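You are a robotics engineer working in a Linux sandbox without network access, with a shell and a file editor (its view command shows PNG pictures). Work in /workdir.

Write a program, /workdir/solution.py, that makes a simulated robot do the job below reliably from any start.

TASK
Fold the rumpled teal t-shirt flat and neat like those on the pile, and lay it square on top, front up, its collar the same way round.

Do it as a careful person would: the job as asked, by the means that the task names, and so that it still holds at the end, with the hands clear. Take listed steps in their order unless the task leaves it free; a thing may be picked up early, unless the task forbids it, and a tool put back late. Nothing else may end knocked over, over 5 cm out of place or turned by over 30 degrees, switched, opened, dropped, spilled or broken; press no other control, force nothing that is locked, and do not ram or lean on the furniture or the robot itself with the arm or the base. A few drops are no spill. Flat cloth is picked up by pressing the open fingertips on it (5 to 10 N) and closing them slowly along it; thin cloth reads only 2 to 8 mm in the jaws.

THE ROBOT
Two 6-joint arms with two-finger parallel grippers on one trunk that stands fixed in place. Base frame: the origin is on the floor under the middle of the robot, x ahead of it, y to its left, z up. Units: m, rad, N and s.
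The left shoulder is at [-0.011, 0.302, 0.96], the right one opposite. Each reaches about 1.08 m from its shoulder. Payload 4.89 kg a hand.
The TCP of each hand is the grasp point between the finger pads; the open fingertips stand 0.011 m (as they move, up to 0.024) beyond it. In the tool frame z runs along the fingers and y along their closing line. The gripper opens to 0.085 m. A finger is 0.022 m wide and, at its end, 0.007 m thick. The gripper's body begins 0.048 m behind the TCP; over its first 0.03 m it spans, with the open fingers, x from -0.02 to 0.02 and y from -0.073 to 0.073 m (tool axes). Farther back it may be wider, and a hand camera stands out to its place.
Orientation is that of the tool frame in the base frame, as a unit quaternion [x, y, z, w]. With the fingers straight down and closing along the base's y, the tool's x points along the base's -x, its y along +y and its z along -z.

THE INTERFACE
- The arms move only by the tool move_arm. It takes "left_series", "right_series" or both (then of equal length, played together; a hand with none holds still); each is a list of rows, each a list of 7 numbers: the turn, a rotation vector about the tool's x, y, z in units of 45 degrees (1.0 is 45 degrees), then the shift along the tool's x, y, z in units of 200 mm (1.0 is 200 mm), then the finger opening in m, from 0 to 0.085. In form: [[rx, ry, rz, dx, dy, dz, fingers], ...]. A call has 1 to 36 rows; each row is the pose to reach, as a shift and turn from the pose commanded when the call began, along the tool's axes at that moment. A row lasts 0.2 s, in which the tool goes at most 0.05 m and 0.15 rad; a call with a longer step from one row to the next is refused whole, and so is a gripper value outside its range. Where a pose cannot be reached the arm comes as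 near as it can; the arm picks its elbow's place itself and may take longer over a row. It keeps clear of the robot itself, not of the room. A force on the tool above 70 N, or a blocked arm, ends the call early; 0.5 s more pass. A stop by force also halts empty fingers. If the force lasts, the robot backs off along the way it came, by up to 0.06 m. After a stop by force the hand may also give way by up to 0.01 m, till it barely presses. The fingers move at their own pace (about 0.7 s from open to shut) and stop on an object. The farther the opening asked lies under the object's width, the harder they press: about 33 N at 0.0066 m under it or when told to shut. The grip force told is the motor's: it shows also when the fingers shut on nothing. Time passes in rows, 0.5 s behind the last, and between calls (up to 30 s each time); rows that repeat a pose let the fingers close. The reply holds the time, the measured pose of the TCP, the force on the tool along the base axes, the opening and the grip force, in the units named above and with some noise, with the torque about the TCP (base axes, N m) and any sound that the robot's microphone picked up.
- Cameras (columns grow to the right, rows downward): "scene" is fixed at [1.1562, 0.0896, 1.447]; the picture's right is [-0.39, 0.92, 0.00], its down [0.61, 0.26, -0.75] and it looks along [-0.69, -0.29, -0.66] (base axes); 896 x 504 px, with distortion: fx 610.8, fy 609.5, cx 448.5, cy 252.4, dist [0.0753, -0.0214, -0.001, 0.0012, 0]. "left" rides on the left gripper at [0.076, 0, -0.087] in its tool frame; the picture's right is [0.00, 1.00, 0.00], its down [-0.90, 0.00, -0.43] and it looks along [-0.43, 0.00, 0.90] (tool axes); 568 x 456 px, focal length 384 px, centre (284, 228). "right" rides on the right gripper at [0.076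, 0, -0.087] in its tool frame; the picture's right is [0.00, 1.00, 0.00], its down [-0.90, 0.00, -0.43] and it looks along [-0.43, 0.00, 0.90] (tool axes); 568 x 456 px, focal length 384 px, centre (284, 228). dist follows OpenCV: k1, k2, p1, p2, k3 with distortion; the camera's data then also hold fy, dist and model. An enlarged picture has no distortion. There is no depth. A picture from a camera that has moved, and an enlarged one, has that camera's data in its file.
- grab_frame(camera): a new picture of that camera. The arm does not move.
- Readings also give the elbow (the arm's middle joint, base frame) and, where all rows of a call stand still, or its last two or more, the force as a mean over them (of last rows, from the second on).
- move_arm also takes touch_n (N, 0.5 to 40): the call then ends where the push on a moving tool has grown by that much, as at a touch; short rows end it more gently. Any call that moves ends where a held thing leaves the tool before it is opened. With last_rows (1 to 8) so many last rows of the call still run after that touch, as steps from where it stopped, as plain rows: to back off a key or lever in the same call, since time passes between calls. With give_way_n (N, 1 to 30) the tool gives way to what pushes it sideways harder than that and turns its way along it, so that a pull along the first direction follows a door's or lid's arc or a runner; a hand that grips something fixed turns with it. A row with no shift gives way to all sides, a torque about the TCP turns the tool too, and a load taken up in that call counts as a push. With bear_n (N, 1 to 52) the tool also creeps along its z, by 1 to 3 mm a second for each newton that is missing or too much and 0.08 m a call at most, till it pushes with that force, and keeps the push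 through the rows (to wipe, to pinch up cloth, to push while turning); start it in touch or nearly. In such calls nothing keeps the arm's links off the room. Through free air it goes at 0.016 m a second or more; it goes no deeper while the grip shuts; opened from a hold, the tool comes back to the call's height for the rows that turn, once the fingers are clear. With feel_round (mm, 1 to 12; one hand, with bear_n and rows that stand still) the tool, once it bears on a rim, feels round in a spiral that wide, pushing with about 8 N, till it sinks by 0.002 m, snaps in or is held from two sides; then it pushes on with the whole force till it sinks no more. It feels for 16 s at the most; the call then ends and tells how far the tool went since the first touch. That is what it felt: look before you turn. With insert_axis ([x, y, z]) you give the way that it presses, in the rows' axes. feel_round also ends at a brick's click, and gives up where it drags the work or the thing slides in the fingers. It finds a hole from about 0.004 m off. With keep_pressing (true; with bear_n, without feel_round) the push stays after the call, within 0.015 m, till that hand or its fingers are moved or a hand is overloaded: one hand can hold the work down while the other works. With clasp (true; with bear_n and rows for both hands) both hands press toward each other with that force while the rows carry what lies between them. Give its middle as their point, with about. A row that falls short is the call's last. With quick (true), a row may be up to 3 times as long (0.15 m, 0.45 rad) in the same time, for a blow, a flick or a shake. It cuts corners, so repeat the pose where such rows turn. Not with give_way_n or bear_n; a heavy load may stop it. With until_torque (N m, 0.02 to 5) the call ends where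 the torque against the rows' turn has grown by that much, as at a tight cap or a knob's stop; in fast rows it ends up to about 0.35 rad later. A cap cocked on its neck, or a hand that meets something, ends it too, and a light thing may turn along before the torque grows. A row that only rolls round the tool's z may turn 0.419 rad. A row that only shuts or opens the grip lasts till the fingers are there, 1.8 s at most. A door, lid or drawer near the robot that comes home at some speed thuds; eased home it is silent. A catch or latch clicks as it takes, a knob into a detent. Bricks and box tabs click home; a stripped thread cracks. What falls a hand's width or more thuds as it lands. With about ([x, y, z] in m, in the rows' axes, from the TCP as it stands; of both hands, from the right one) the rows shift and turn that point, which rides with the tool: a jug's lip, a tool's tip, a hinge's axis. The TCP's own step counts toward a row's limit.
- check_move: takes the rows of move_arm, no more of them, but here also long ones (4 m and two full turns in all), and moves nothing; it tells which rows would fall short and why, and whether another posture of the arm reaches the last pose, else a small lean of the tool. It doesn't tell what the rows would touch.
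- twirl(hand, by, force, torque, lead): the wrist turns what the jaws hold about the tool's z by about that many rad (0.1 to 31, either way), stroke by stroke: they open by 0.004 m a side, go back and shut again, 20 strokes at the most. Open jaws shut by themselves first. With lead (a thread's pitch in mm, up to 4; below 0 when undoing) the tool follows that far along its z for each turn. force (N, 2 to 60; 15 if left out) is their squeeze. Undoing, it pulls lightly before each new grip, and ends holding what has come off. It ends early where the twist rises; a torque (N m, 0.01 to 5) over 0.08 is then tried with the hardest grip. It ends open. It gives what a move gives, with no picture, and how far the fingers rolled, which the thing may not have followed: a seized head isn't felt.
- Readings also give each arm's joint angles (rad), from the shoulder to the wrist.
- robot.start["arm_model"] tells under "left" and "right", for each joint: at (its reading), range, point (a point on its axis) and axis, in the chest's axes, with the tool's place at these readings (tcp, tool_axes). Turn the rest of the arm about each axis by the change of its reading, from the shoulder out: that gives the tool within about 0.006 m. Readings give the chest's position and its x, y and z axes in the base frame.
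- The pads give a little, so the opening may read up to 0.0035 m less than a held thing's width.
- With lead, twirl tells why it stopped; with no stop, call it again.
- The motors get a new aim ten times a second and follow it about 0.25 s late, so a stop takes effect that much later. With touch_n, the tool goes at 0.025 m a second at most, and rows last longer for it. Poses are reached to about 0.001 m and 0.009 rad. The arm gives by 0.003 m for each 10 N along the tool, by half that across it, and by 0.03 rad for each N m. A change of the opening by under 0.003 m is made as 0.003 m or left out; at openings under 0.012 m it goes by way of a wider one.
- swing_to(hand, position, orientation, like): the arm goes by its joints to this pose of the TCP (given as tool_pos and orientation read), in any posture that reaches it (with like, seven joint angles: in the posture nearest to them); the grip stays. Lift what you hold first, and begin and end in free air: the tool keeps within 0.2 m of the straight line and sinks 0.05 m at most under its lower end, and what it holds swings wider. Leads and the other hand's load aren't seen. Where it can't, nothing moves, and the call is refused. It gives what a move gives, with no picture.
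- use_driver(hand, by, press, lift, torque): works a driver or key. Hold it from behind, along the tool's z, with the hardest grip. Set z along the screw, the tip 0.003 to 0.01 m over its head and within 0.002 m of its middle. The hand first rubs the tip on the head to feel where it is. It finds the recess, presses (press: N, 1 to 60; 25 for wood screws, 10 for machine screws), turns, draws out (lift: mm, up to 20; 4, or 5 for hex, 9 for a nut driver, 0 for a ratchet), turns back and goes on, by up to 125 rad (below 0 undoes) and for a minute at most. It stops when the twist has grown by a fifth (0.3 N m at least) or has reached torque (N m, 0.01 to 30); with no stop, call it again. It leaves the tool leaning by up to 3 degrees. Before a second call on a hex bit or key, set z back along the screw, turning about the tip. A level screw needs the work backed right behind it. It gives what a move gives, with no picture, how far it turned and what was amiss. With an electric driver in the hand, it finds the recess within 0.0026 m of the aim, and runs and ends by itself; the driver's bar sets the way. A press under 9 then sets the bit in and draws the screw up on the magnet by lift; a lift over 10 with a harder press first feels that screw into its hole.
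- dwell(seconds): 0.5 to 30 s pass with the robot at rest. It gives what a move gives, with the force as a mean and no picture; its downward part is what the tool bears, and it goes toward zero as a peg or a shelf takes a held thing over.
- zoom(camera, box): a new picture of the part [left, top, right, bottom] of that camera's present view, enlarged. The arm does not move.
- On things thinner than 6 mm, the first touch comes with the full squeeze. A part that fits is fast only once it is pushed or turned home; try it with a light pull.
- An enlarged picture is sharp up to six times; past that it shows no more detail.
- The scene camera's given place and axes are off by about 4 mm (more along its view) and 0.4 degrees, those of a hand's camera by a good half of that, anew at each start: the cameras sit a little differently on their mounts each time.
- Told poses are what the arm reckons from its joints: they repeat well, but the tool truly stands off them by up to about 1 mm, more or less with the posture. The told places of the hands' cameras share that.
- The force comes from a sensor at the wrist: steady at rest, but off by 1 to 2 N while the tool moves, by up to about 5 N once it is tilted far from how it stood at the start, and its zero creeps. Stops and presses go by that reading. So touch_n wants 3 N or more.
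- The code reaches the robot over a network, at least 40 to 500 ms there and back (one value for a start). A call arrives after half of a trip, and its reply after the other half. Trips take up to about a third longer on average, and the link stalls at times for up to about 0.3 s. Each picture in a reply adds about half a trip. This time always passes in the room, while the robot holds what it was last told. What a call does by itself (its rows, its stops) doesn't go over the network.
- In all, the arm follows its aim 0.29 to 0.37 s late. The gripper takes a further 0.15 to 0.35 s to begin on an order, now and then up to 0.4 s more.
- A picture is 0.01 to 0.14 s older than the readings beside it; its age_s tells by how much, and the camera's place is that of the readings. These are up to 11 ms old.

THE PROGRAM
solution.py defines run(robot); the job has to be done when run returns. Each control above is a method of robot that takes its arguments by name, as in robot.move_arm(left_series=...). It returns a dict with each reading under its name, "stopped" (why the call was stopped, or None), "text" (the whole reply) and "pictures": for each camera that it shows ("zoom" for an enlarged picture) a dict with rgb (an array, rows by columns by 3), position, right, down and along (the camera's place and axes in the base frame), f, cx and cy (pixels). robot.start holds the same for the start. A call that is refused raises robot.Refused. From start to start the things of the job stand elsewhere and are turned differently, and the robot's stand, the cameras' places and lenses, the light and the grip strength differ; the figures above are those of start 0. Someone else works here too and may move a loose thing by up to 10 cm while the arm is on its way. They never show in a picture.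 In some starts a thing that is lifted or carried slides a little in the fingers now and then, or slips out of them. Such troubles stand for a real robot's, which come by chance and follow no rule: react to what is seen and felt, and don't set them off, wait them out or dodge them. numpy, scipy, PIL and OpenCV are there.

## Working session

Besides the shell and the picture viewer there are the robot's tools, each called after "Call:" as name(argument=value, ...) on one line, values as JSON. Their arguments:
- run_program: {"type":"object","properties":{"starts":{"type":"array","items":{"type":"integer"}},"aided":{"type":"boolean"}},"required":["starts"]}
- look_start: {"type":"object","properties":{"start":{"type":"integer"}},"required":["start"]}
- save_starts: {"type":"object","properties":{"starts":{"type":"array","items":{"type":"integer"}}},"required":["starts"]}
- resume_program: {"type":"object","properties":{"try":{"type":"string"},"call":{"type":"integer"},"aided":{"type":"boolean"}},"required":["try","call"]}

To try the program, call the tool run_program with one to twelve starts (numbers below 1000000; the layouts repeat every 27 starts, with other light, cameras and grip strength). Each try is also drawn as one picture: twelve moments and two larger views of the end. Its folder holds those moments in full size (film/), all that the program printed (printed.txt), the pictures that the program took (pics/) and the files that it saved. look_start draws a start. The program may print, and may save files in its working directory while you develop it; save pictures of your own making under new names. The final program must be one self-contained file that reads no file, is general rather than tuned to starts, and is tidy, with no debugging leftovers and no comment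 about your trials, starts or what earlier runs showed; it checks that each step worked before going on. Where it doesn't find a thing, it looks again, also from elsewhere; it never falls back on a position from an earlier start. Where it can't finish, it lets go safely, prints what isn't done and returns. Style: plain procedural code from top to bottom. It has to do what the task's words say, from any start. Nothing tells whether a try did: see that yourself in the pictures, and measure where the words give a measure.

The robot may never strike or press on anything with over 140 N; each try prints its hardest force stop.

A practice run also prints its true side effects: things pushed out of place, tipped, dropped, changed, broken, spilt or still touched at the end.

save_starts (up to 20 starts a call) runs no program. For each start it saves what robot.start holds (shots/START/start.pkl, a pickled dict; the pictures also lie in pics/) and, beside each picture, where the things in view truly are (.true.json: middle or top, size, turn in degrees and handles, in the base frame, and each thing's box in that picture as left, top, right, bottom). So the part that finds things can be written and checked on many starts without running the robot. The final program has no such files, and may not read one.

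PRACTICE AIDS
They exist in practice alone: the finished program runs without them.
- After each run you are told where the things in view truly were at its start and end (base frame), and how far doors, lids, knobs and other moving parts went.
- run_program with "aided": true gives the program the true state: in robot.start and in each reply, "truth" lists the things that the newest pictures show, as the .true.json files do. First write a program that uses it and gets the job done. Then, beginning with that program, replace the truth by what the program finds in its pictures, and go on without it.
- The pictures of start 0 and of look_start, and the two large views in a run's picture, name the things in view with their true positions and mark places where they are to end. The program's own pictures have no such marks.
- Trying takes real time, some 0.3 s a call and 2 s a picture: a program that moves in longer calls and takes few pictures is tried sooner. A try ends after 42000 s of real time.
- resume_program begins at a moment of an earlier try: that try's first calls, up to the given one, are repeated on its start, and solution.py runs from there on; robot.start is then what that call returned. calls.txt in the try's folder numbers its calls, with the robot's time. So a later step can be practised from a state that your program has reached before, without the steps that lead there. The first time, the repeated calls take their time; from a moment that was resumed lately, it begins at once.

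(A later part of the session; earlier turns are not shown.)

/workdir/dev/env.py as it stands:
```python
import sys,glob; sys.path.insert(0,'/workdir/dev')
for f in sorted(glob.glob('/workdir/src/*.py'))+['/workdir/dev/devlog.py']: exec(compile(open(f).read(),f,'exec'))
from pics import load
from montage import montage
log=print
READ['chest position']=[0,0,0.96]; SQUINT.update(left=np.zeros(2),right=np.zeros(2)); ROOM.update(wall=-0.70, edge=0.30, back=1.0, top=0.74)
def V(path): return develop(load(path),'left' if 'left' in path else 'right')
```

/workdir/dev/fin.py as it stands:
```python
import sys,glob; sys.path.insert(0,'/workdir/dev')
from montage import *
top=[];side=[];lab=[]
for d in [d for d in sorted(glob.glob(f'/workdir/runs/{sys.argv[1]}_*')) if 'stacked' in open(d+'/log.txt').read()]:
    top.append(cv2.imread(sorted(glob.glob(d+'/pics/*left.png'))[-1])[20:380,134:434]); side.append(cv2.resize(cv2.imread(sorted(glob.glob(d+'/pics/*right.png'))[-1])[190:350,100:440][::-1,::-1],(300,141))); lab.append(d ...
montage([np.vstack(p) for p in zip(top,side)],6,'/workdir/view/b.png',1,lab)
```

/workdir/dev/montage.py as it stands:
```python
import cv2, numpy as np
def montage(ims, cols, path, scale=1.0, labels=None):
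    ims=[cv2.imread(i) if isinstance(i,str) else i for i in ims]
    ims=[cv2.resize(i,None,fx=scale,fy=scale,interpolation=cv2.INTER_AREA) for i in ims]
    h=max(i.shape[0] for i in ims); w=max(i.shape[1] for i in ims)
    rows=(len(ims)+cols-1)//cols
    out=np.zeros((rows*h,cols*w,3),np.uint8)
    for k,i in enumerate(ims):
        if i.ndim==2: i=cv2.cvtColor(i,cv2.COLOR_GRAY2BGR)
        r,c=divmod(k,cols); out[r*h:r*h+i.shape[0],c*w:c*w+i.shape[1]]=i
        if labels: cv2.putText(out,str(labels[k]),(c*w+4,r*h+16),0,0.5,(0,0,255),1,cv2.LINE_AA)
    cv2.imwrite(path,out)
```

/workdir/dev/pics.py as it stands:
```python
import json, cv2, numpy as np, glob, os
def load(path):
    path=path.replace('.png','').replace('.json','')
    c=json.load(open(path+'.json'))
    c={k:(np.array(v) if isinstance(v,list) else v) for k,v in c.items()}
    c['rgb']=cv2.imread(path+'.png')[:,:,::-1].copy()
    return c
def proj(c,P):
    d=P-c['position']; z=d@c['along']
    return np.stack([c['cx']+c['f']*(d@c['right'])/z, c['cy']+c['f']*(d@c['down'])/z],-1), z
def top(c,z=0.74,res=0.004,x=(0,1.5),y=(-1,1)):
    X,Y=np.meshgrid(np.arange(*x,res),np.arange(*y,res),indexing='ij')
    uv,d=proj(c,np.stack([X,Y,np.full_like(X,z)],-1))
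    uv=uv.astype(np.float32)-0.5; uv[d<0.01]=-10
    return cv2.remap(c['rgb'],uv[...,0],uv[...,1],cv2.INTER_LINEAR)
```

View /workdir/view/a.png

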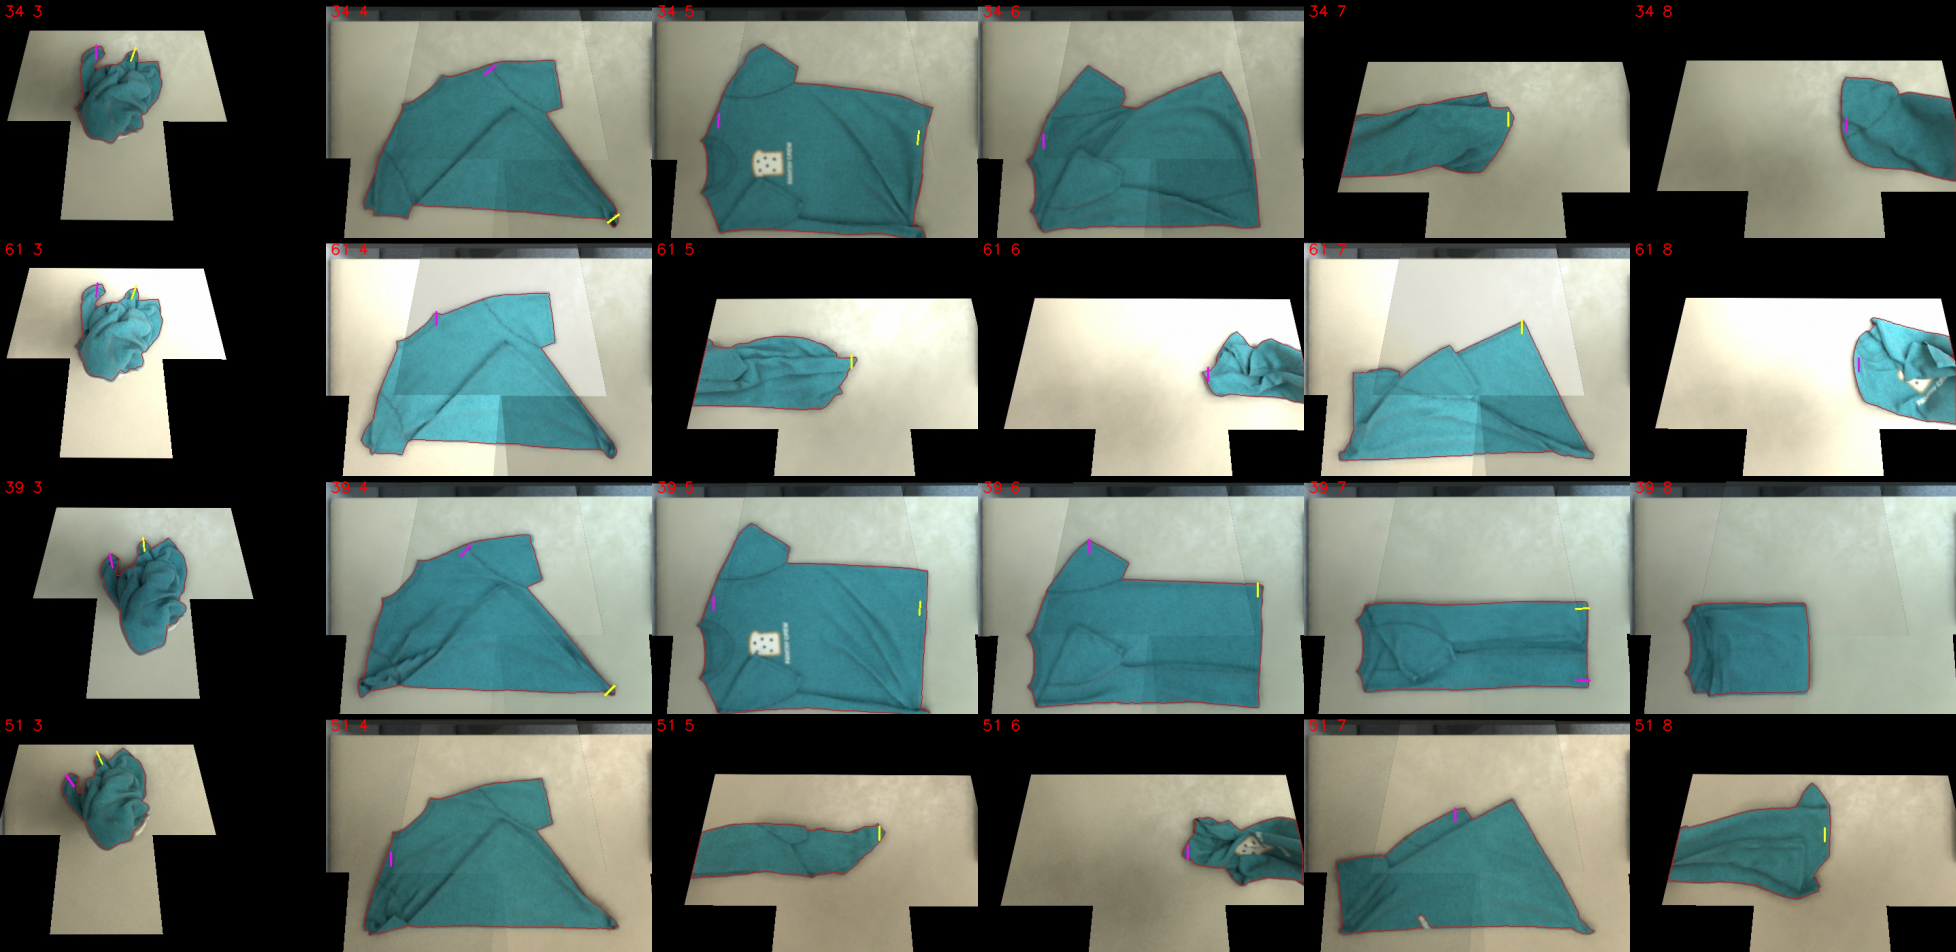

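```bash
cd /workdir && dev/sum 039 'SHORT|STOP|TROUB|far edge|strip|packet|shift|stacked|back \[|print off|FAULT|\] pile' | sed -E 's/(\.[0-9]{3})[0-9]+/\1/g'; python3 dev/fin.py 039; python3 - <<'E'
import sys,glob,cv2,numpy as np; sys.path.insert(0,'/workdir/dev')
from montage import *
ims=[];lab=[]
for s in (34,61,39,51):
    d=f'/workdir/runs/039_start{s}'
    for f in sorted(glob.glob(d+'/map*.jpg'))[6:]:
        a=cv2.imread(f)
        if a[40:340,20:60].mean()>60 and a[300:330,60:300].mean()>40 or (s==39 and int(f[-6:-4]) in (11,12)):
            ims.append(a[:, :560]); lab.append(f'{s} {f[-6:-4]}')
montage(ims,9,'/workdir/view/a.png',0.39,lab)
E
```

```text
--- 039_start31
30.6] pile [.61 .486] .015 [.356 .279]
115.1] far edge 1.571 half .122 bulge .011
132.8] strip [.734 -.117] 1.581 [.678 .264] .88 width .241 taper -.07
150.7] packet [.736 -.269] 1.587 [.357 .263] .9
154.0] pile [.609 .486] .015 [.354 .279]
154.0] shift .08
162.9] pile [.616 .397] .041 [.356 .28]
191.6] stacked [.369 .303] .878 (([-.193, .177]), [[-137, -143, -149, -149, -149, -149], [136, 136, 142, 147, 151, 152]])
215.0] stacked [.368 .291] .893 (([-.194, .177]), [[-137, -143, -143, -141, -141, -144], [136, 136, 140, 142, 142, 143]])
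215.0] print off [-.002 -.002]
223.7] back [.001 -.006] .03
223.7] FAULT None
--- 039_start34
31.6] pile [.413 .488] .017 [.357 .279]
524.3] far edge 1.561 half .122 bulge .008
541.4] strip [.601 -.114] 1.571 [.678 .26] .87 width .237 taper -.047
567.9] packet [.605 -.261] 1.55 [.36 .259] .89
571.2] pile [.412 .487] .015 [.356 .281]
571.2] shift .36
581.7] pile [.416 .126] .024 [.358 .292]
606.2] stacked [.38 .302] .874 (([-.183, .195]), [[-141, -140, -139, -141, -140, -146], [141, 141, 142, 149, 152, 153]])
612.4] print off [.016 .006]
622.9] back [.005 .003] -.015
622.9] FAULT None
--- 039_start35
27.7] pile [.808 .487] .017 [.351 .277]
96.6] far edge 1.574 half .127 bulge .01
111.9] strip [.759 -.124] 1.571 [.682 .252] .89 width .233 taper -.039
128.7] packet [.758 -.283] 1.571 [.344 .254] .88
131.2] pile [.808 .487] .017 [.351 .277]
131.2] shift .36
140.5] pile [.817 .128] .033 [.351 .295]
164.3] stacked [.357 .299] .883 (([-.187, .169]), [[-142, -141, -141, -144, -149, -149], [143, 140, 139, 147, 148, 145]])
169.1] print off [-.002 -.002]
177.7] back [-.008 .002] -.004
177.7] FAULT None
--- 039_start36
25.9] pile [.51 .486] .023 [.355 .28]
91.3] far edge 1.574 half .121 bulge .01
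106.4] strip [.714 -.125] 1.571 [.68 .262] .9 width .244 taper -.035
122.3] packet [.708 -.276] 1.579 [.357 .264] .89
124.6] pile [.51 .487] .016 [.355 .28]
124.6] shift .0
150.7] stacked [.375 .299] .876 (([-.188, .187]), [[-135, -136, -139, -141, -142, -143], [135, 133, 139, 148, 154, 154]])
163.0] stacked [.377 .292] .885 (([-.189, .187]), [[-135, -134, -139, -140, -142, -143], [135, 133, 137, 146, 146, 145]])
163.0] print off [.009 -.]
163.0] FAULT None
--- 039_start37
31.9] pile [.709 .437] .017 [.353 .277]
116.1] far edge 1.571 half .119 bulge .008
134.5] strip [.735 -.143] 1.571 [.684 .256] .88 width .236 taper -.057
154.4] packet [.733 -.3] 1.549 [.35 .251] .89
158.1] pile [.709 .437] .018 [.353 .277]
158.1] shift .16
167.7] pile [.718 .268] .038 [.354 .278]
196.6] stacked [.364 .314] .843 (([-.183, .18]), [[-134, -133, -137, -147, -155, -156], [134, 137, 145, 148, 154, 156]])
217.1] stacked [.364 .3] .870 (([-.183, .18]), [[-134, -133, -137, -143, -147, -150], [134, 135, 143, 146, 147, 148]])
231.9] stacked [.364 .295] .874 (([-.183, .18]), [[-134, -132, -137, -143, -145, -148], [136, 135, 141, 144, 144, 145]])
240.3] stacked [.364 .292] .882 (([-.183, .18]), [[-134, -133, -137, -143, -144, -144], [134, 135, 141, 143, 145, 145]])
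240.3] print off [.002 .]
249.8] back [.008 -.003] .021
249.8] FAULT None
--- 039_start39
22.7] pile [.412 .486] .015 [.36 .283]
90.4] far edge 1.577 half .122 bulge .013
108.8] strip [.633 -.123] 1.584 [.683 .264] .93 width .252 taper -.011
124.3] packet [.64 -.274] 1.598 [.369 .273] .91
126.3] pile [.412 .487] .008 [.358 .282]
126.3] shift .32
135.2] pile [.413 .164] .03 [.362 .288]
161.5] stacked [.395 .33] .840 (([-.202, .199]), [[-139, -140, -149, -153, -156, -156], [144, 153, 163, 167, 170, 173]])
180.1] stacked [.395 .319] .848 (([-.202, .199]), [[-139, -140, -143, -144, -152, -146], [144, 153, 159, 162, 160, 159]])
188.7] stacked [.394 .316] .851 (([-.202, .199]), [[-140, -142, -143, -144, -152, -148], [142, 151, 156, 155, 154, 161]])
202.9] stacked [.395 .316] .847 (([-.203, .199]), [[-139, -140, -143, -144, -152, -144], [144, 152, 156, 155, 154, 165]])
202.9] print off [.002 .018]
211.6] back [. -.003] .044
211.6] FAULT the shirt stands out over the pile
--- 039_start45
22.6] pile [.807 .486] .024 [.352 .278]
91.2] far edge 1.582 half .126 bulge .008
109.0] strip [.766 -.119] 1.571 [.68 .254] .9 width .236 taper -.042
128.2] packet [.765 -.274] 1.571 [.346 .252] .9
130.3] pile [.806 .487] .019 [.351 .278]
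130.3] shift .32
139.1] pile [.816 .159] .04 [.352 .28]
163.0] stacked [.357 .303] .855 (([-.18 , .176]), [[-135, -134, -141, -149, -155, -155], [135, 134, 132, 138, 144, 146]])
175.2] stacked [.357 .298] .863 (([-.18 , .176]), [[-135, -134, -139, -147, -149, -149], [135, 134, 132, 138, 144, 146]])
182.1] stacked [.358 .294] .868 (([-.18 , .176]), [[-135, -133, -139, -145, -145, -145], [135, 134, 131, 138, 144, 147]])
182.1] print off [.007 -.006]
190.6] back [.007 -.002] -.006
190.6] FAULT None
--- 039_start49
26.2] pile [.807 .487] .015 [.354 .281]
94.2] far edge 1.567 half .123 bulge .012
109.0] strip [.763 -.126] 1.563 [.682 .26] .92 width .249 taper -.011
126.2] packet [.766 -.285] 1.549 [.352 .261] .9
128.6] pile [.807 .486] .009 [.354 .28]
128.6] shift .32
137.6] pile [.81 .172] .012 [.355 .298]
162.8] stacked [.358 .31] .884 (([-.185, .173]), [[-144, -142, -150, -154, -155, -155], [144, 144, 145, 152, 154, 149]])
169.3] print off [.001 .002]
177.9] back [-.004 .001] -.024
177.9] FAULT None
--- 039_start50
26.9] pile [.809 .487] .016 [.353 .28]
102.2] far edge 1.579 half .127 bulge .009
117.5] strip [.771 -.12] 1.571 [.686 .256] .91 width .243 taper -.024
134.9] packet [.77 -.284] 1.534 [.344 .261] .9
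137.6] pile [.809 .488] .016 [.353 .279]
137.6] shift .32
147.0] pile [.817 .166] .056 [.353 .289]
171.9] stacked [.357 .31] .862 (([-.183, .172]), [[-140, -139, -138, -140, -147, -153], [140, 143, 147, 150, 154, 155]])
192.3] stacked [.358 .305] .866 (([-.19 , .171]), [[-135, -132, -129, -127, -131, -135], [143, 152, 158, 161, 164, 168]])
200.1] stacked [.357 .303] .873 (([-.19 , .172]), [[-135, -133, -129, -127, -131, -135], [143, 152, 157, 159, 161, 167]])
207.8] stacked [.36 .3] .875 (([-.19 , .172]), [[-135, -133, -130, -127, -131, -135], [143, 151, 157, 158, 160, 163]])
207.8] print off [-.007 .02]
217.0] back [. -.002] .022
217.0] FAULT None
--- 039_start51
27.4] pile [.41 .485] .024 [.354 .278]
390.3] far edge 1.561 half .118 bulge .005
405.5] strip [.624 -.115] 1.558 [.67 .254] .89 width .233 taper -.04
423.2] packet [.621 -.265] 1.542 [.357 .253] .9
425.8] pile [.41 .485] .015 [.352 .277]
425.8] shift .36
435.6] pile [.418 .117] .033 [.354 .277]
458.9] stacked [.37 .287] .905 (([-.179, .192]), [[-134, -134, -141, -147, -149, -148], [133, 133, 129, 132, 134, 135]])
471.4] stacked [.371 .283] .913 (([-.179, .192]), [[-134, -135, -141, -146, -145, -146], [133, 133, 129, 132, 134, 134]])
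471.4] print off [.032 -.037]
480.9] back [.013 -.007] -.015
480.9] FAULT the shirt does not lie like those under it
--- 039_start56
21.9] pile [.661 .485] .016 [.355 .28]
91.9] far edge 1.562 half .124 bulge .007
107.0] strip [.736 -.121] 1.556 [.686 .262] .91 width .248 taper -.026
125.9] packet [.729 -.275] 1.549 [.356 .262] .89
127.9] pile [.66 .486] .015 [.355 .279]
127.9] shift .12
135.5] pile [.668 .357] .029 [.355 .279]
159.1] stacked [.372 .326] .848 (([-.18 , .192]), [[-136, -147, -157, -166, -172, -172], [133, 133, 140, 150, 152, 152]])
176.0] stacked [.372 .304] .885 (([-.179, .194]), [[-138, -147, -155, -158, -159, -156], [133, 132, 138, 141, 141, 141]])
183.1] stacked [.374 .299] .888 (([-.178, .194]), [[-136, -145, -153, -156, -154, -155], [133, 132, 138, 141, 141, 141]])
190.1] stacked [.372 .296] .896 (([-.179, .192]), [[-136, -143, -151, -152, -148, -153], [135, 133, 139, 141, 141, 141]])
190.1] print off [.015 -.018]
197.4] back [.016 -.007] -.015
197.4] FAULT None
--- 039_start61
29.0] pile [.411 .487] .016 [.358 .281]
676.0] STOP stopped in row 1 (left hand): the held thing left the tool; the commanded pose is no
676.0] TROUBLE stopped in row 1 (left hand): the held thing left the tool; the commanded pose is now the measured one
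```

View /workdir/view/a.png

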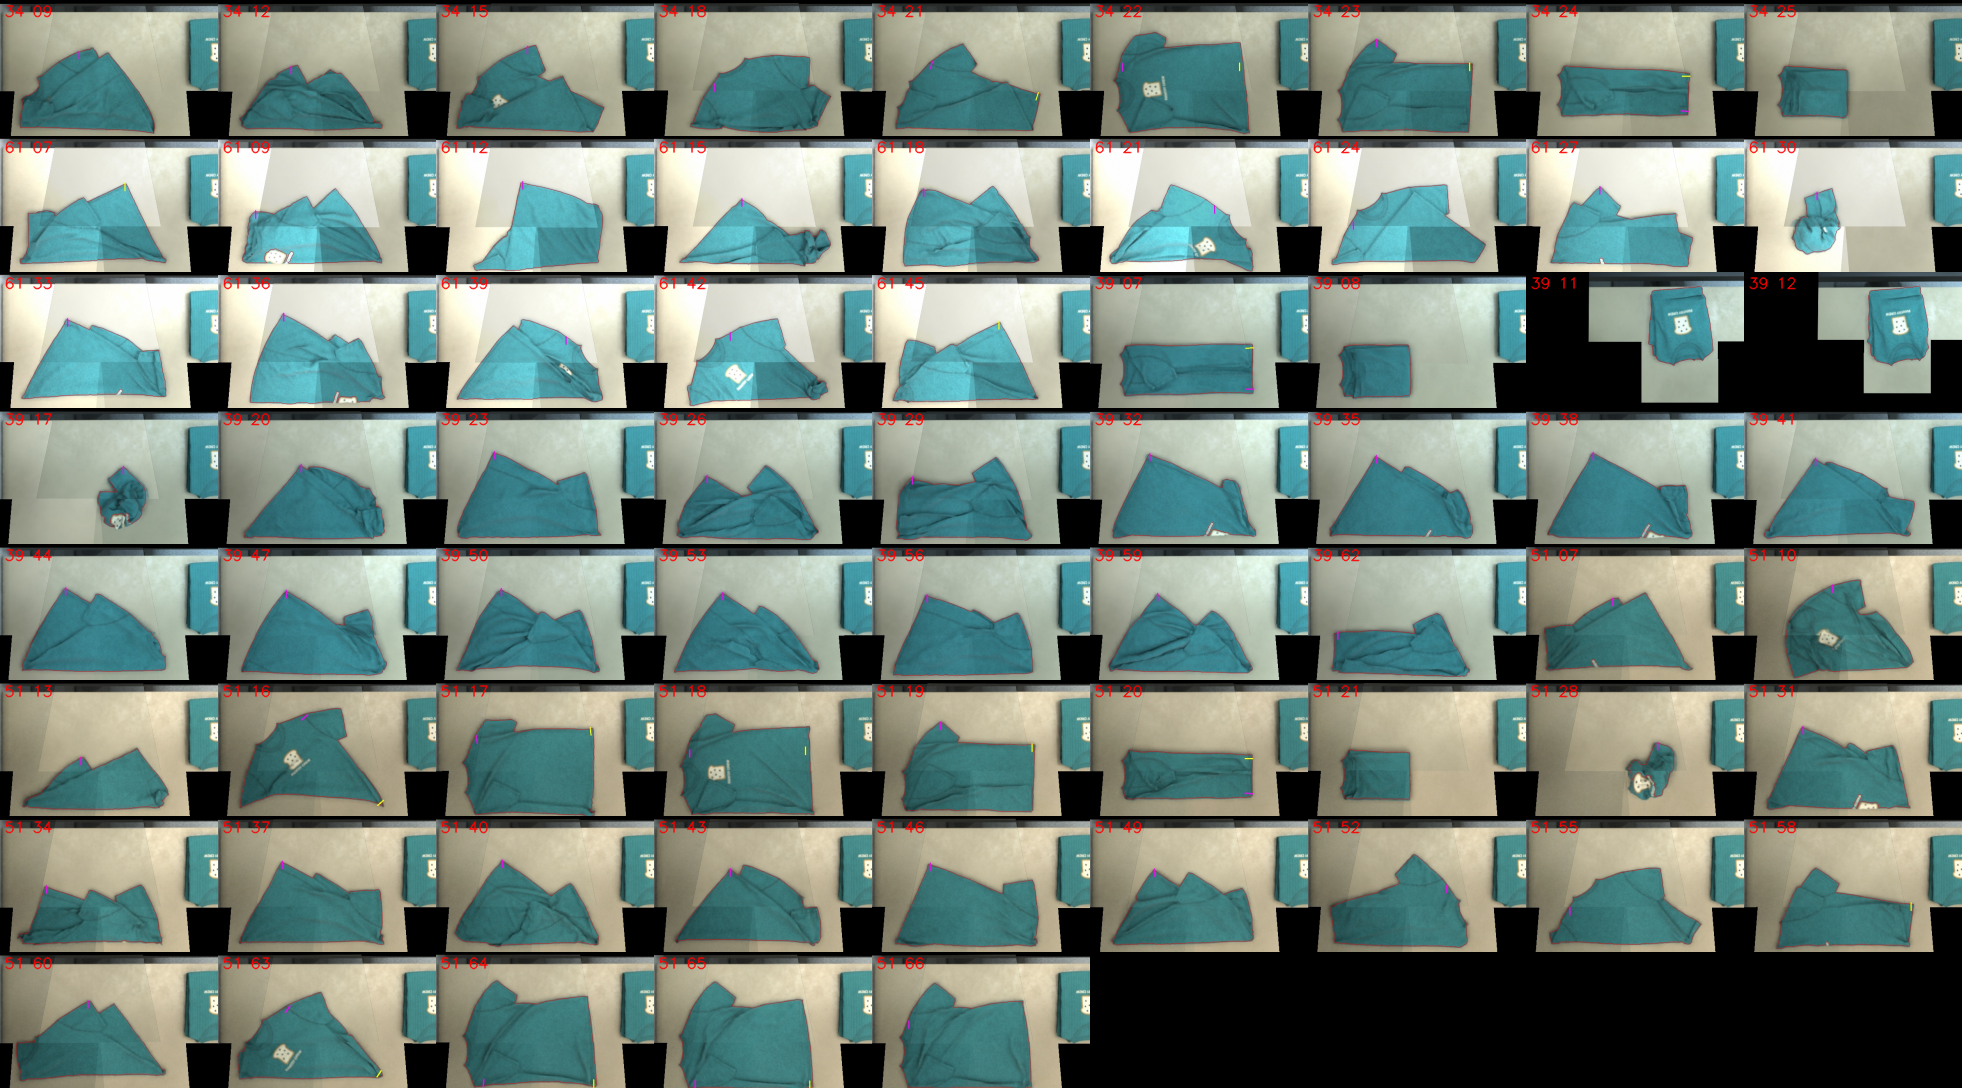

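View /workdir/view/b.png

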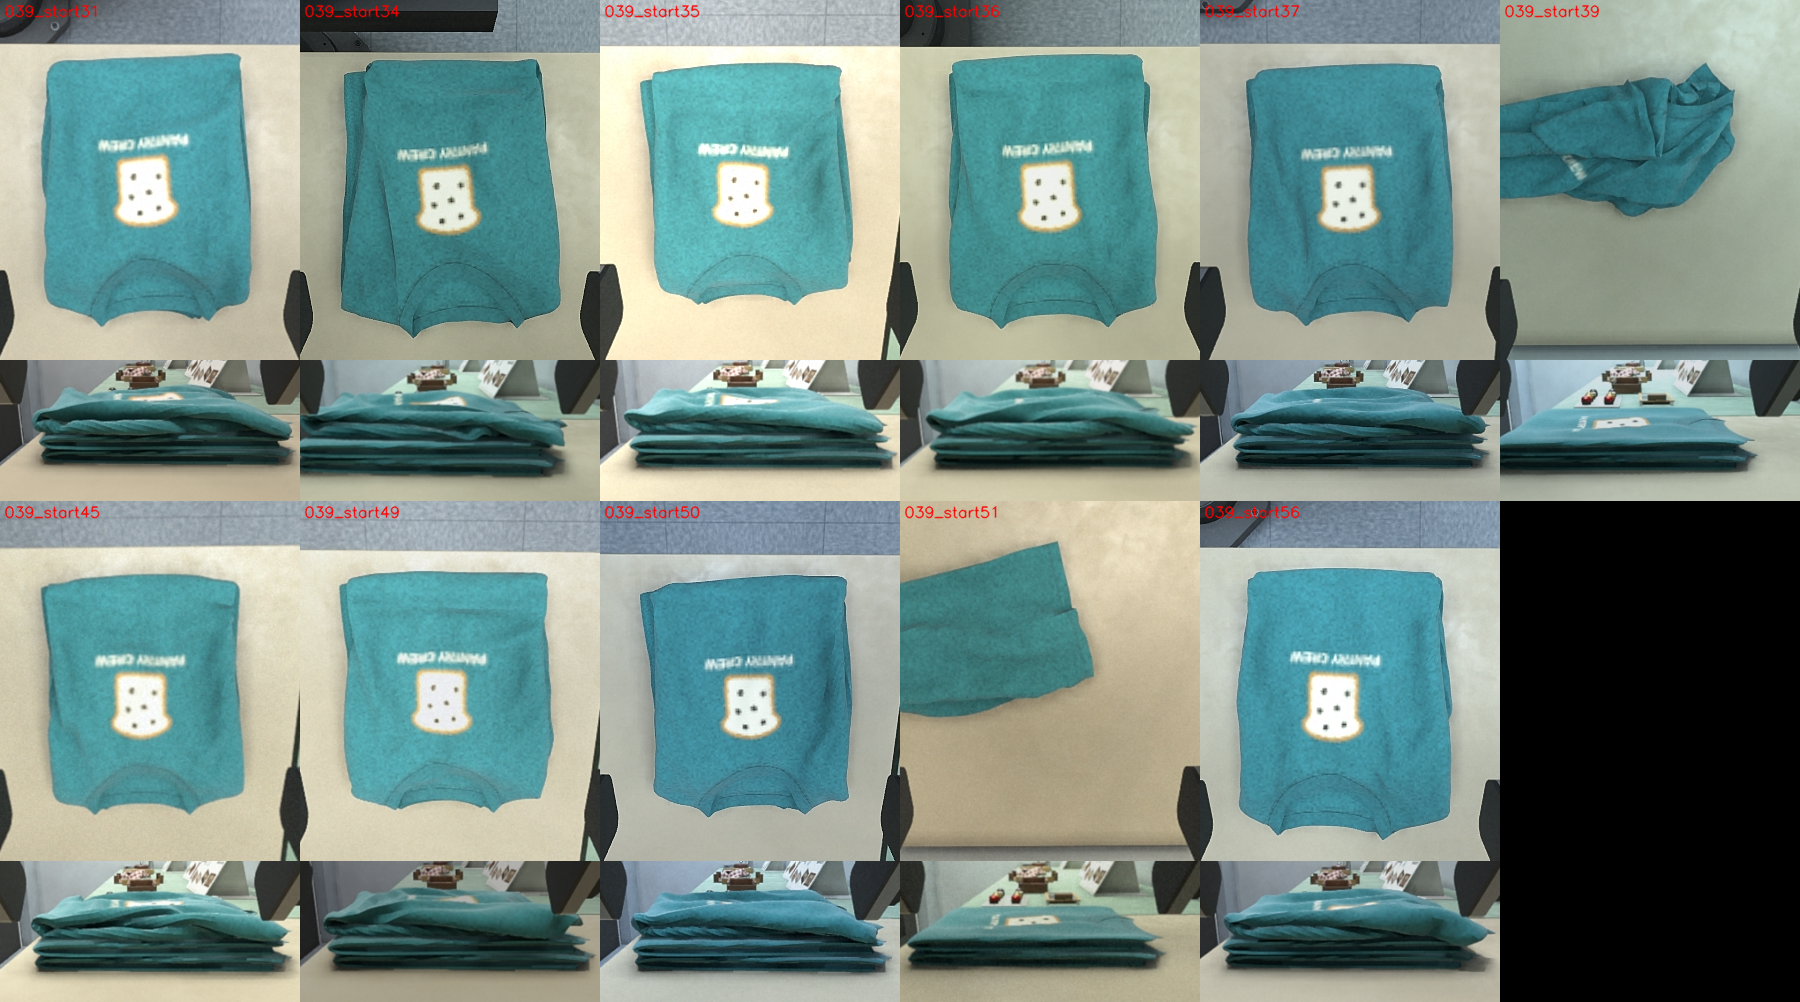

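```bash
cd /workdir && cat > dev/tails.py <<'E'
import re,ast
exec(open('/workdir/dev/env.py').read())
def events(pat):
    """(run, mapfile, kind, truth, origin)"""
    for d in sorted(glob.glob('/workdir/runs/'+pat)):
        L=open(d+'/log.txt').read().split('\n')
        room=eval(re.search(r"room (\{.*\})",'\n'.join(L)).group(1))
        calls=[l for l in open(d+'/calls.txt') if 'grab_frame' in l and 'right' in l]
        pics=[x for x in sorted(glob.glob(d+'/pics/*right.png')) if not x.split('/')[-1].startswith('000')]
        yield d,L,room,calls,pics
E
head -5 runs/039_start61/calls.txt | cut -c1-200; grep -c 'truth right' runs/039_start61/log.txt; ls runs/039_start61/pics/*right.png | wc -l; ls runs/039_start61/pics | tail -5; cat runs/039_start61/pics/003_right.json | head -30
```

```text
1 2.3 s move_arm
2 2.6 s grab_frame
3 2.9 s grab_frame
4 5.4 s move_arm
5 5.6 s grab_frame
37
38
492_right.png
500_right.json
500_right.png
515_right.json
515_right.png
{"position": [0.3995, -0.2211, 1.4798], "right": [-0.0009, 1.0, 0.0027], "down": [0.9806, 0.0004, 0.196], "along": [0.196, 0.0028, -0.9806], "f": 383.8, "cx": 284.0, "cy": 228.0, "age_s": 0.051}
```

```bash
cd /workdir && wc -l src/*.py && cat src/10_head.py src/20_arms.py
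```

```text
   29 src/10_head.py
  262 src/20_arms.py
  107 src/30_sight.py
  145 src/40_shapes.py
  174 src/50_room.py
  439 src/60_steps.py
 1156 total
"""Unfold a rumpled t-shirt with two arms, fold it and lay it on the pile."""
import cv2
import numpy as np
from numpy.linalg import norm
from scipy import ndimage
from scipy.spatial.transform import Rotation

SIDE = {'left': 1, 'right': -1}
OTHER = {'left': 'right', 'right': 'left'}
UP = np.array([0.0, 0.0, 1.0])
QUARTER = np.pi / 2
TIP = 0.022                              # shut fingertips beyond the TCP
CAMERA = np.array([0.076, 0.0, -0.087])  # hand camera in the tool frame
CAMERA_PITCH = 0.445                     # between its view and the fingers
GIVE = 0.0003                            # of the arm, in m for each N
WIDE = 0.085                             # the fingers' full opening
SLOW, BRISK, FAST = 0.043, 0.07, 0.125    # m in a row

READ = {}   # newest readings
AIMED = {}  # pose last asked of each hand
GRIP = {}   # opening last asked of each hand
ROOM = {}   # table: top, edge (near side), back, wall (right side)
PILE = {}   # middle, facing (toward the collar), size, height, print, side (its right edge), home (while it is slid aside)
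SQUINT = {}  # by how many pixels each hand camera looks beside its told axis


class Trouble(Exception):
    """A step did not work out."""


# ---------------------------------------------------------------- arms

def pose(hand):
    return np.array(READ[hand + '_tool_pos']), Rotation.from_quat(READ[hand + '_orientation']).as_matrix()


def fingertip(hand):
    p, axes = pose(hand)
    return p + TIP * axes[:, 2]


def heading(angle):
    return np.stack([np.cos(angle), np.sin(angle)], -1)


def bearing(v):
    return np.arctan2(v[..., 1], v[..., 0])


def wrap(angle, period=2 * np.pi):
    return (angle + period / 2) % period - period / 2


def above(xy, height):
    return np.array([xy[0], xy[1], ROOM['top'] + height])


def arm_base(hand):
    return np.array([0.06, 0.42 * SIDE[hand], 0.0]) + READ['chest position']


def tool_axes(yaw, lean):
    """Axes of a hand turned by yaw whose fingers lean from straight down along the vector lean (rad)."""
    lean = np.atleast_2d(lean)
    tilt = Rotation.from_rotvec(np.stack([lean[:, 1], -lean[:, 0], 0 * lean[:, 0]], -1))
    spin = Rotation.from_rotvec(np.reshape(yaw, (-1, 1)) * UP)
    return tilt.as_matrix() @ spin.as_matrix() * [-1, 1, -1]


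def tool_pose(tip, yaw, lean):
    axes = tool_axes(yaw, lean)[0]
    return tip - TIP * axes[:, 2], axes


def lean_of(axes):
    return np.arccos(np.clip(-axes[2, 2], -1, 1)) * heading(bearing(axes[:, 2]))


GIRTH = np.array([0.075, 0.06, 0.06, 0.06, 0.07, 0.06, 0.045, 0.045, 0.045, 0.055, 0.055, 0.055, 0.045, 0.045, 0.035, 0.03])


def skeleton(hand, tip, yaw, lean):
    """Balls of radius GIRTH along the arm for each yaw and lean, and how far (m) each posture is out of bounds."""
    axes = tool_axes(yaw, lean)
    base, along = arm_base(hand), axes[:, :, 2]
    wrist = tip - (0.242 + TIP) * along
    out = np.maximum(np.hypot(*(wrist - base)[:, :2].T), 0.14)
    swing = bearing(wrist - base) + SIDE[hand] * np.arcsin(0.134 / out)
    ahead = np.column_stack([heading(swing), 0 * swing])
    aside = np.cross(UP, ahead)
    inward = -SIDE[hand] * aside
    link = np.cross(along, aside)
    squareness = norm(link, axis=1)
    knuckle = wrist - 0.1 * link / (squareness[:, None] + 1e-9)
    cuff = knuckle - 0.134 * inward
    span = norm(cuff - base, axis=1)
    rise = np.arctan2(cuff[:, 2] - base[2], ((cuff - base) * ahead).sum(1))
    rise += np.arccos(np.clip((0.425 ** 2 + span ** 2 - 0.392 ** 2) / (0.85 * span), -1, 1))
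    upper = 0.425 * (np.cos(rise)[:, None] * ahead + np.sin(rise)[:, None] * UP)
    camera = tip - TIP * along + axes @ CAMERA
    balls = np.stack([base + 0.138 * inward + k * upper for k in np.linspace(0, 1, 5)]
                     + [cuff + k * (base + upper - cuff) for k in np.linspace(1, 0, 5)]
                     + [knuckle, wrist, wrist + 0.08 * along, wrist + 0.16 * along, tip - 0.04 * along, camera], 1)
    lowest = np.minimum.reduce([camera[:, 2] - 0.042, cuff[:, 2] - 0.09,
                                tip[2] - 0.07 * along[:, 2] - 0.065 * abs(axes[:, 2, 1]) - 0.005])
    roll = np.arctan2((np.cross(link, axes[:, :, 0]) * along).sum(1), -(link * axes[:, :, 0]).sum(1))
    roll = yaw - swing + wrap(roll - yaw + swing)
    excess = [0.1 * (abs(roll) - 2.9), span - 0.806, 0.24 - span, 0.3 - out, 0.3 * (0.45 - squareness), ROOM['top'] - lowest,
              ROOM['wall'] + 0.03 - (balls[:, :, 1] - GIRTH).min(1), (balls[:, :, 0] + GIRTH).max(1) + 0.03 - ROOM['back']]
    return balls, np.maximum(excess, 0).sum(0)


def crowding(balls, other):
    """How far (m) each posture comes inside the margin round the other arm."""
    square = (balls ** 2).sum(-1)[..., None] + (other ** 2).sum(-1) - 2 * balls @ other.T
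    gap = np.sqrt(np.maximum(square, 0)) - GIRTH[:, None] - GIRTH
    return np.maximum(0.035 - gap.min((1, 2)), 0)


def square_grid(half, step):
    ticks = np.arange(-half, half + step / 2, step)
    return np.stack(np.meshgrid(ticks, ticks), -1).reshape(-1, 2)


def choose_leans(aims, now):
    """Lean the hands in aims {hand: (tip, yaw, liked lean)} as near to the liked as reach, walls and the other arm allow.

    now holds (tip, yaw, lean) of both hands before; returns the same after, and how far it stays out of bounds.
    """
    new = {hand: (*aims.get(hand, state)[:2], state[2]) for hand, state in now.items()}
    balls = {hand: skeleton(hand, *state)[0][0] for hand, state in new.items()}
    faults = {}
    for grid in square_grid(1.2, 0.2), square_grid(0.3, 0.075), square_grid(0.06, 0.02):
        for hand, (tip, yaw, liked) in aims.items():
            leans = np.vstack([new[hand][2] + grid, liked])
            mine, fault = skeleton(hand, tip, yaw, leans)
            fault += crowding(mine, balls[OTHER[hand]])
            best = np.argmin(((leans - liked) ** 2).sum(1) + 100 * fault)
            new[hand], balls[hand], faults[hand] = (tip, yaw, leans[best]), mine[best], fault[best]
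    return new, max(faults.values())


def stance(hands=SIDE):
    """(fingertip, yaw, lean) of the hands as they were last aimed."""
    states = {}
    for hand in hands:
        (p, axes), joints = AIMED[hand], READ[hand + '_joint angles']
        lean = lean_of(axes)
        about = SIDE[hand] * (joints[6] - joints[0])
        yaw = bearing(tool_axes(0, lean)[0].T @ axes[:, 0] * [1, -1, 1])
        states[hand] = p + TIP * axes[:, 2], about + wrap(yaw - about), lean
    return states


def play(robot, stops, pace=SLOW, settle=0, **options):
    """Move through stops, each {hand: (fingertip, yaw, lean)}, with the openings in GRIP. Returns why it stopped, or None."""
    now, rows = {hand: AIMED[hand] for hand in stops[0]}, []
    for stop in stops:
        new = {hand: tool_pose(*state) for hand, state in stop.items()}
        shift = {hand: new[hand][0] - now[hand][0] for hand in now}
        twist = {hand: Rotation.from_matrix(now[hand][1].T @ new[hand][1]).as_rotvec() for hand in now}
        count = int(max(max(norm(shift[hand]), norm(twist[hand]) / 3.1) for hand in now) / pace) + 1
        rows += [{hand: (p + k * shift[hand], axes @ Rotation.from_rotvec(k * twist[hand]).as_matrix())
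                  for hand, (p, axes) in now.items()} for k in np.arange(1, count + 1) / count]
        now = new
    rows += rows[-1:] * settle
    while rows:
        part, rows = rows[:36], rows[36:]
        series = {}
        for hand in now:
            start, frame = AIMED[hand]
            series[hand + '_series'] = [np.r_[Rotation.from_matrix(frame.T @ row[hand][1]).as_rotvec() / (np.pi / 4),
                                              frame.T @ (row[hand][0] - start) / 0.2, GRIP[hand]].tolist() for row in part]
        READ.update(robot.move_arm(**series, quick=pace > SLOW, **options))
        AIMED.update(part[-1])
        log_move(series, now, pace > SLOW, options)  #dev
        short = [hand for hand in now if norm(AIMED[hand][0] - pose(hand)[0]) > 0.02]
        AIMED.update({hand: pose(hand) for hand in now if READ['stopped'] or hand in short or hand + ' hand out of reach' in READ['text']})
        if READ['stopped'] or short:
            return READ['stopped'] or 'an arm fell short of its aim'
    return None


def plan(waypoints):
    """Stops for waypoints, each {hand: (fingertip[, yaw[, liked lean]])}, with more stops on the long legs."""
    now = last = stance()
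    stops = []
    for waypoint in waypoints:
        aims = {hand: (np.asarray(aim[0], float), aim[1] if len(aim) > 1 else last[hand][1],
                       np.asarray(aim[2] if len(aim) > 2 else (0, 0), float)) for hand, aim in waypoint.items()}
        count = int(max(max(norm(aims[hand][0] - last[hand][0]) / 0.245,
                            abs(aims[hand][1] - last[hand][1]) / 1.15) for hand in aims)) + 1
        for k in np.arange(1, count + 1) / count:
            now, fault = choose_leans({hand: tuple(a + k * (b - a) for a, b in zip(last[hand], aims[hand])) for hand in aims}, now)
            if fault > 0.004: log('   strained', {h: now[h][0] for h in aims}, round(fault, 3))  #dev
            stops.append({hand: now[hand] for hand in aims})
        last = aims
    return stops


def carry(robot, *waypoints, **options):
    stopped = play(robot, plan(waypoints), **options)
    if stopped:
        raise Trouble(stopped)


def set_fingers(robot, hands, opening):
    GRIP.update(dict.fromkeys(hands, opening))
    play(robot, [stance(hands)])


def viewpoint(eye, pitch, yaw=0.0):
    """The aim that puts a hand's camera at eye, looking pitch ahead of straight down."""
    lean = (pitch - CAMERA_PITCH) * heading(yaw)
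    return eye + tool_axes(yaw, lean)[0] @ (TIP * UP - CAMERA), yaw, lean


def raise_hands(hands, height):
    """A waypoint that takes those of the hands that are lower straight up to this height over the table."""
    return {hand: (np.r_[tip[:2], max(tip[2], ROOM['top'] + height)], yaw, lean)
            for hand, (tip, yaw, lean) in stance(hands).items()}


def park(robot, hand):
    carry(robot, raise_hands([hand], 0.15), {hand: (above([0.5, 0.1 + 0.42 * SIDE[hand]], 0.35), 0)}, pace=FAST)


def pinch_aims(spots, level=0.0):
    """Aims for spots {hand: (xy, yaw)} and their fault. The hands tilt only about their closing line, so both fingertips bear alike."""
    turns, tilts = (square_grid(0.72, 0.06) * [1.6, 1]).T
    unease = tilts ** 2 + turns ** 2
    options, balls = {}, {hand: skeleton(hand, *state)[0][0] for hand, state in stance().items()}
    for hand, (xy, yaw) in spots.items():
        leans = tilts[:, None] * heading(yaw + turns)
        options[hand] = leans, *skeleton(hand, above(xy, level + 0.005), yaw + turns, leans)
    trials = []
    for first in spots:
        for seed in np.argsort(unease + 100 * options[first][2])[:200:40]:
            balls[first], aims, faults, costs = options[first][1][seed], {}, {}, {}
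            for hand in 2 * sorted(spots, key=lambda hand: hand == first):
                leans, mine, fault = options[hand]
                fault = fault + crowding(mine, balls[OTHER[hand]])
                best = np.argmin(unease + 100 * fault)
                tip = above(spots[hand][0], level + 0.002 + 0.009 * abs(np.sin(tilts[best])))
                aims[hand], balls[hand] = (tip, spots[hand][1] + turns[best], leans[best]), mine[best]
                faults[hand], costs[hand] = fault[best], unease[best] + 100 * fault[best]
            trials.append((sum(costs.values()), aims, max(faults.values())))
    return min(trials, key=lambda trial: trial[0])[1:]


def pinch(robot, cloth, spots, opening=0.04, least=0.0012, level=0.0):
    """Press the open fingertips on a patch of cloth at spots {hand: (xy, yaw)} and shut them.

    A hand that then holds less than least opens again and tries deeper in the cloth.
    """
    for attempt in range(3):
        aims, fault = pinch_aims(spots, level)
        log('pinch', *[np.r_[s[0], s[1], aims[h][1]] for h, s in spots.items()], round(fault, 3))  #dev
        if fault > 0.028:
            raise Trouble('the cloth lies out of reach')

        def over(rise):
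            return {hand: (tip + rise * UP, yaw, lean) for hand, (tip, yaw, lean) in aims.items()}

        if attempt:
            set_fingers(robot, aims, opening)
        GRIP.update(dict.fromkeys(aims, opening))
        approach = [] if attempt else plan([over(0.13)]) + [over(0.045)]
        stopped = play(robot, approach + [over(rise) for rise in (0.015, 0.004, 0)], FAST)
        if stopped:
            raise Trouble(stopped)
        GRIP.update(dict.fromkeys(aims, 0.0))
        ease = {hand: np.clip(GIVE * (READ[hand + '_force'][2] - 6 - 2 * attempt), -0.002, 0.006) for hand in aims}
        play(robot, [{hand: over(ease[hand])[hand] for hand in aims}])
        if any(READ[hand + '_gripper_width'] > 0.009 for hand in aims):
            set_fingers(robot, aims, 0.0)
        spots = {hand: (xy + 0.005 * heading(bearing(cloth['middle'] - xy)), yaw)
                 for hand, (xy, yaw) in spots.items() if READ[hand + '_gripper_width'] < least}
        if not spots:
            return
        opening += 0.01
    check_hold(spots)


def holding(hand):
    return GRIP[hand] == 0 and READ[hand + '_gripper_width'] > 0.0008


def check_hold(hands):
    if not all(holding(hand) for hand in hands):
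        raise Trouble('the cloth is not in the fingers')
```

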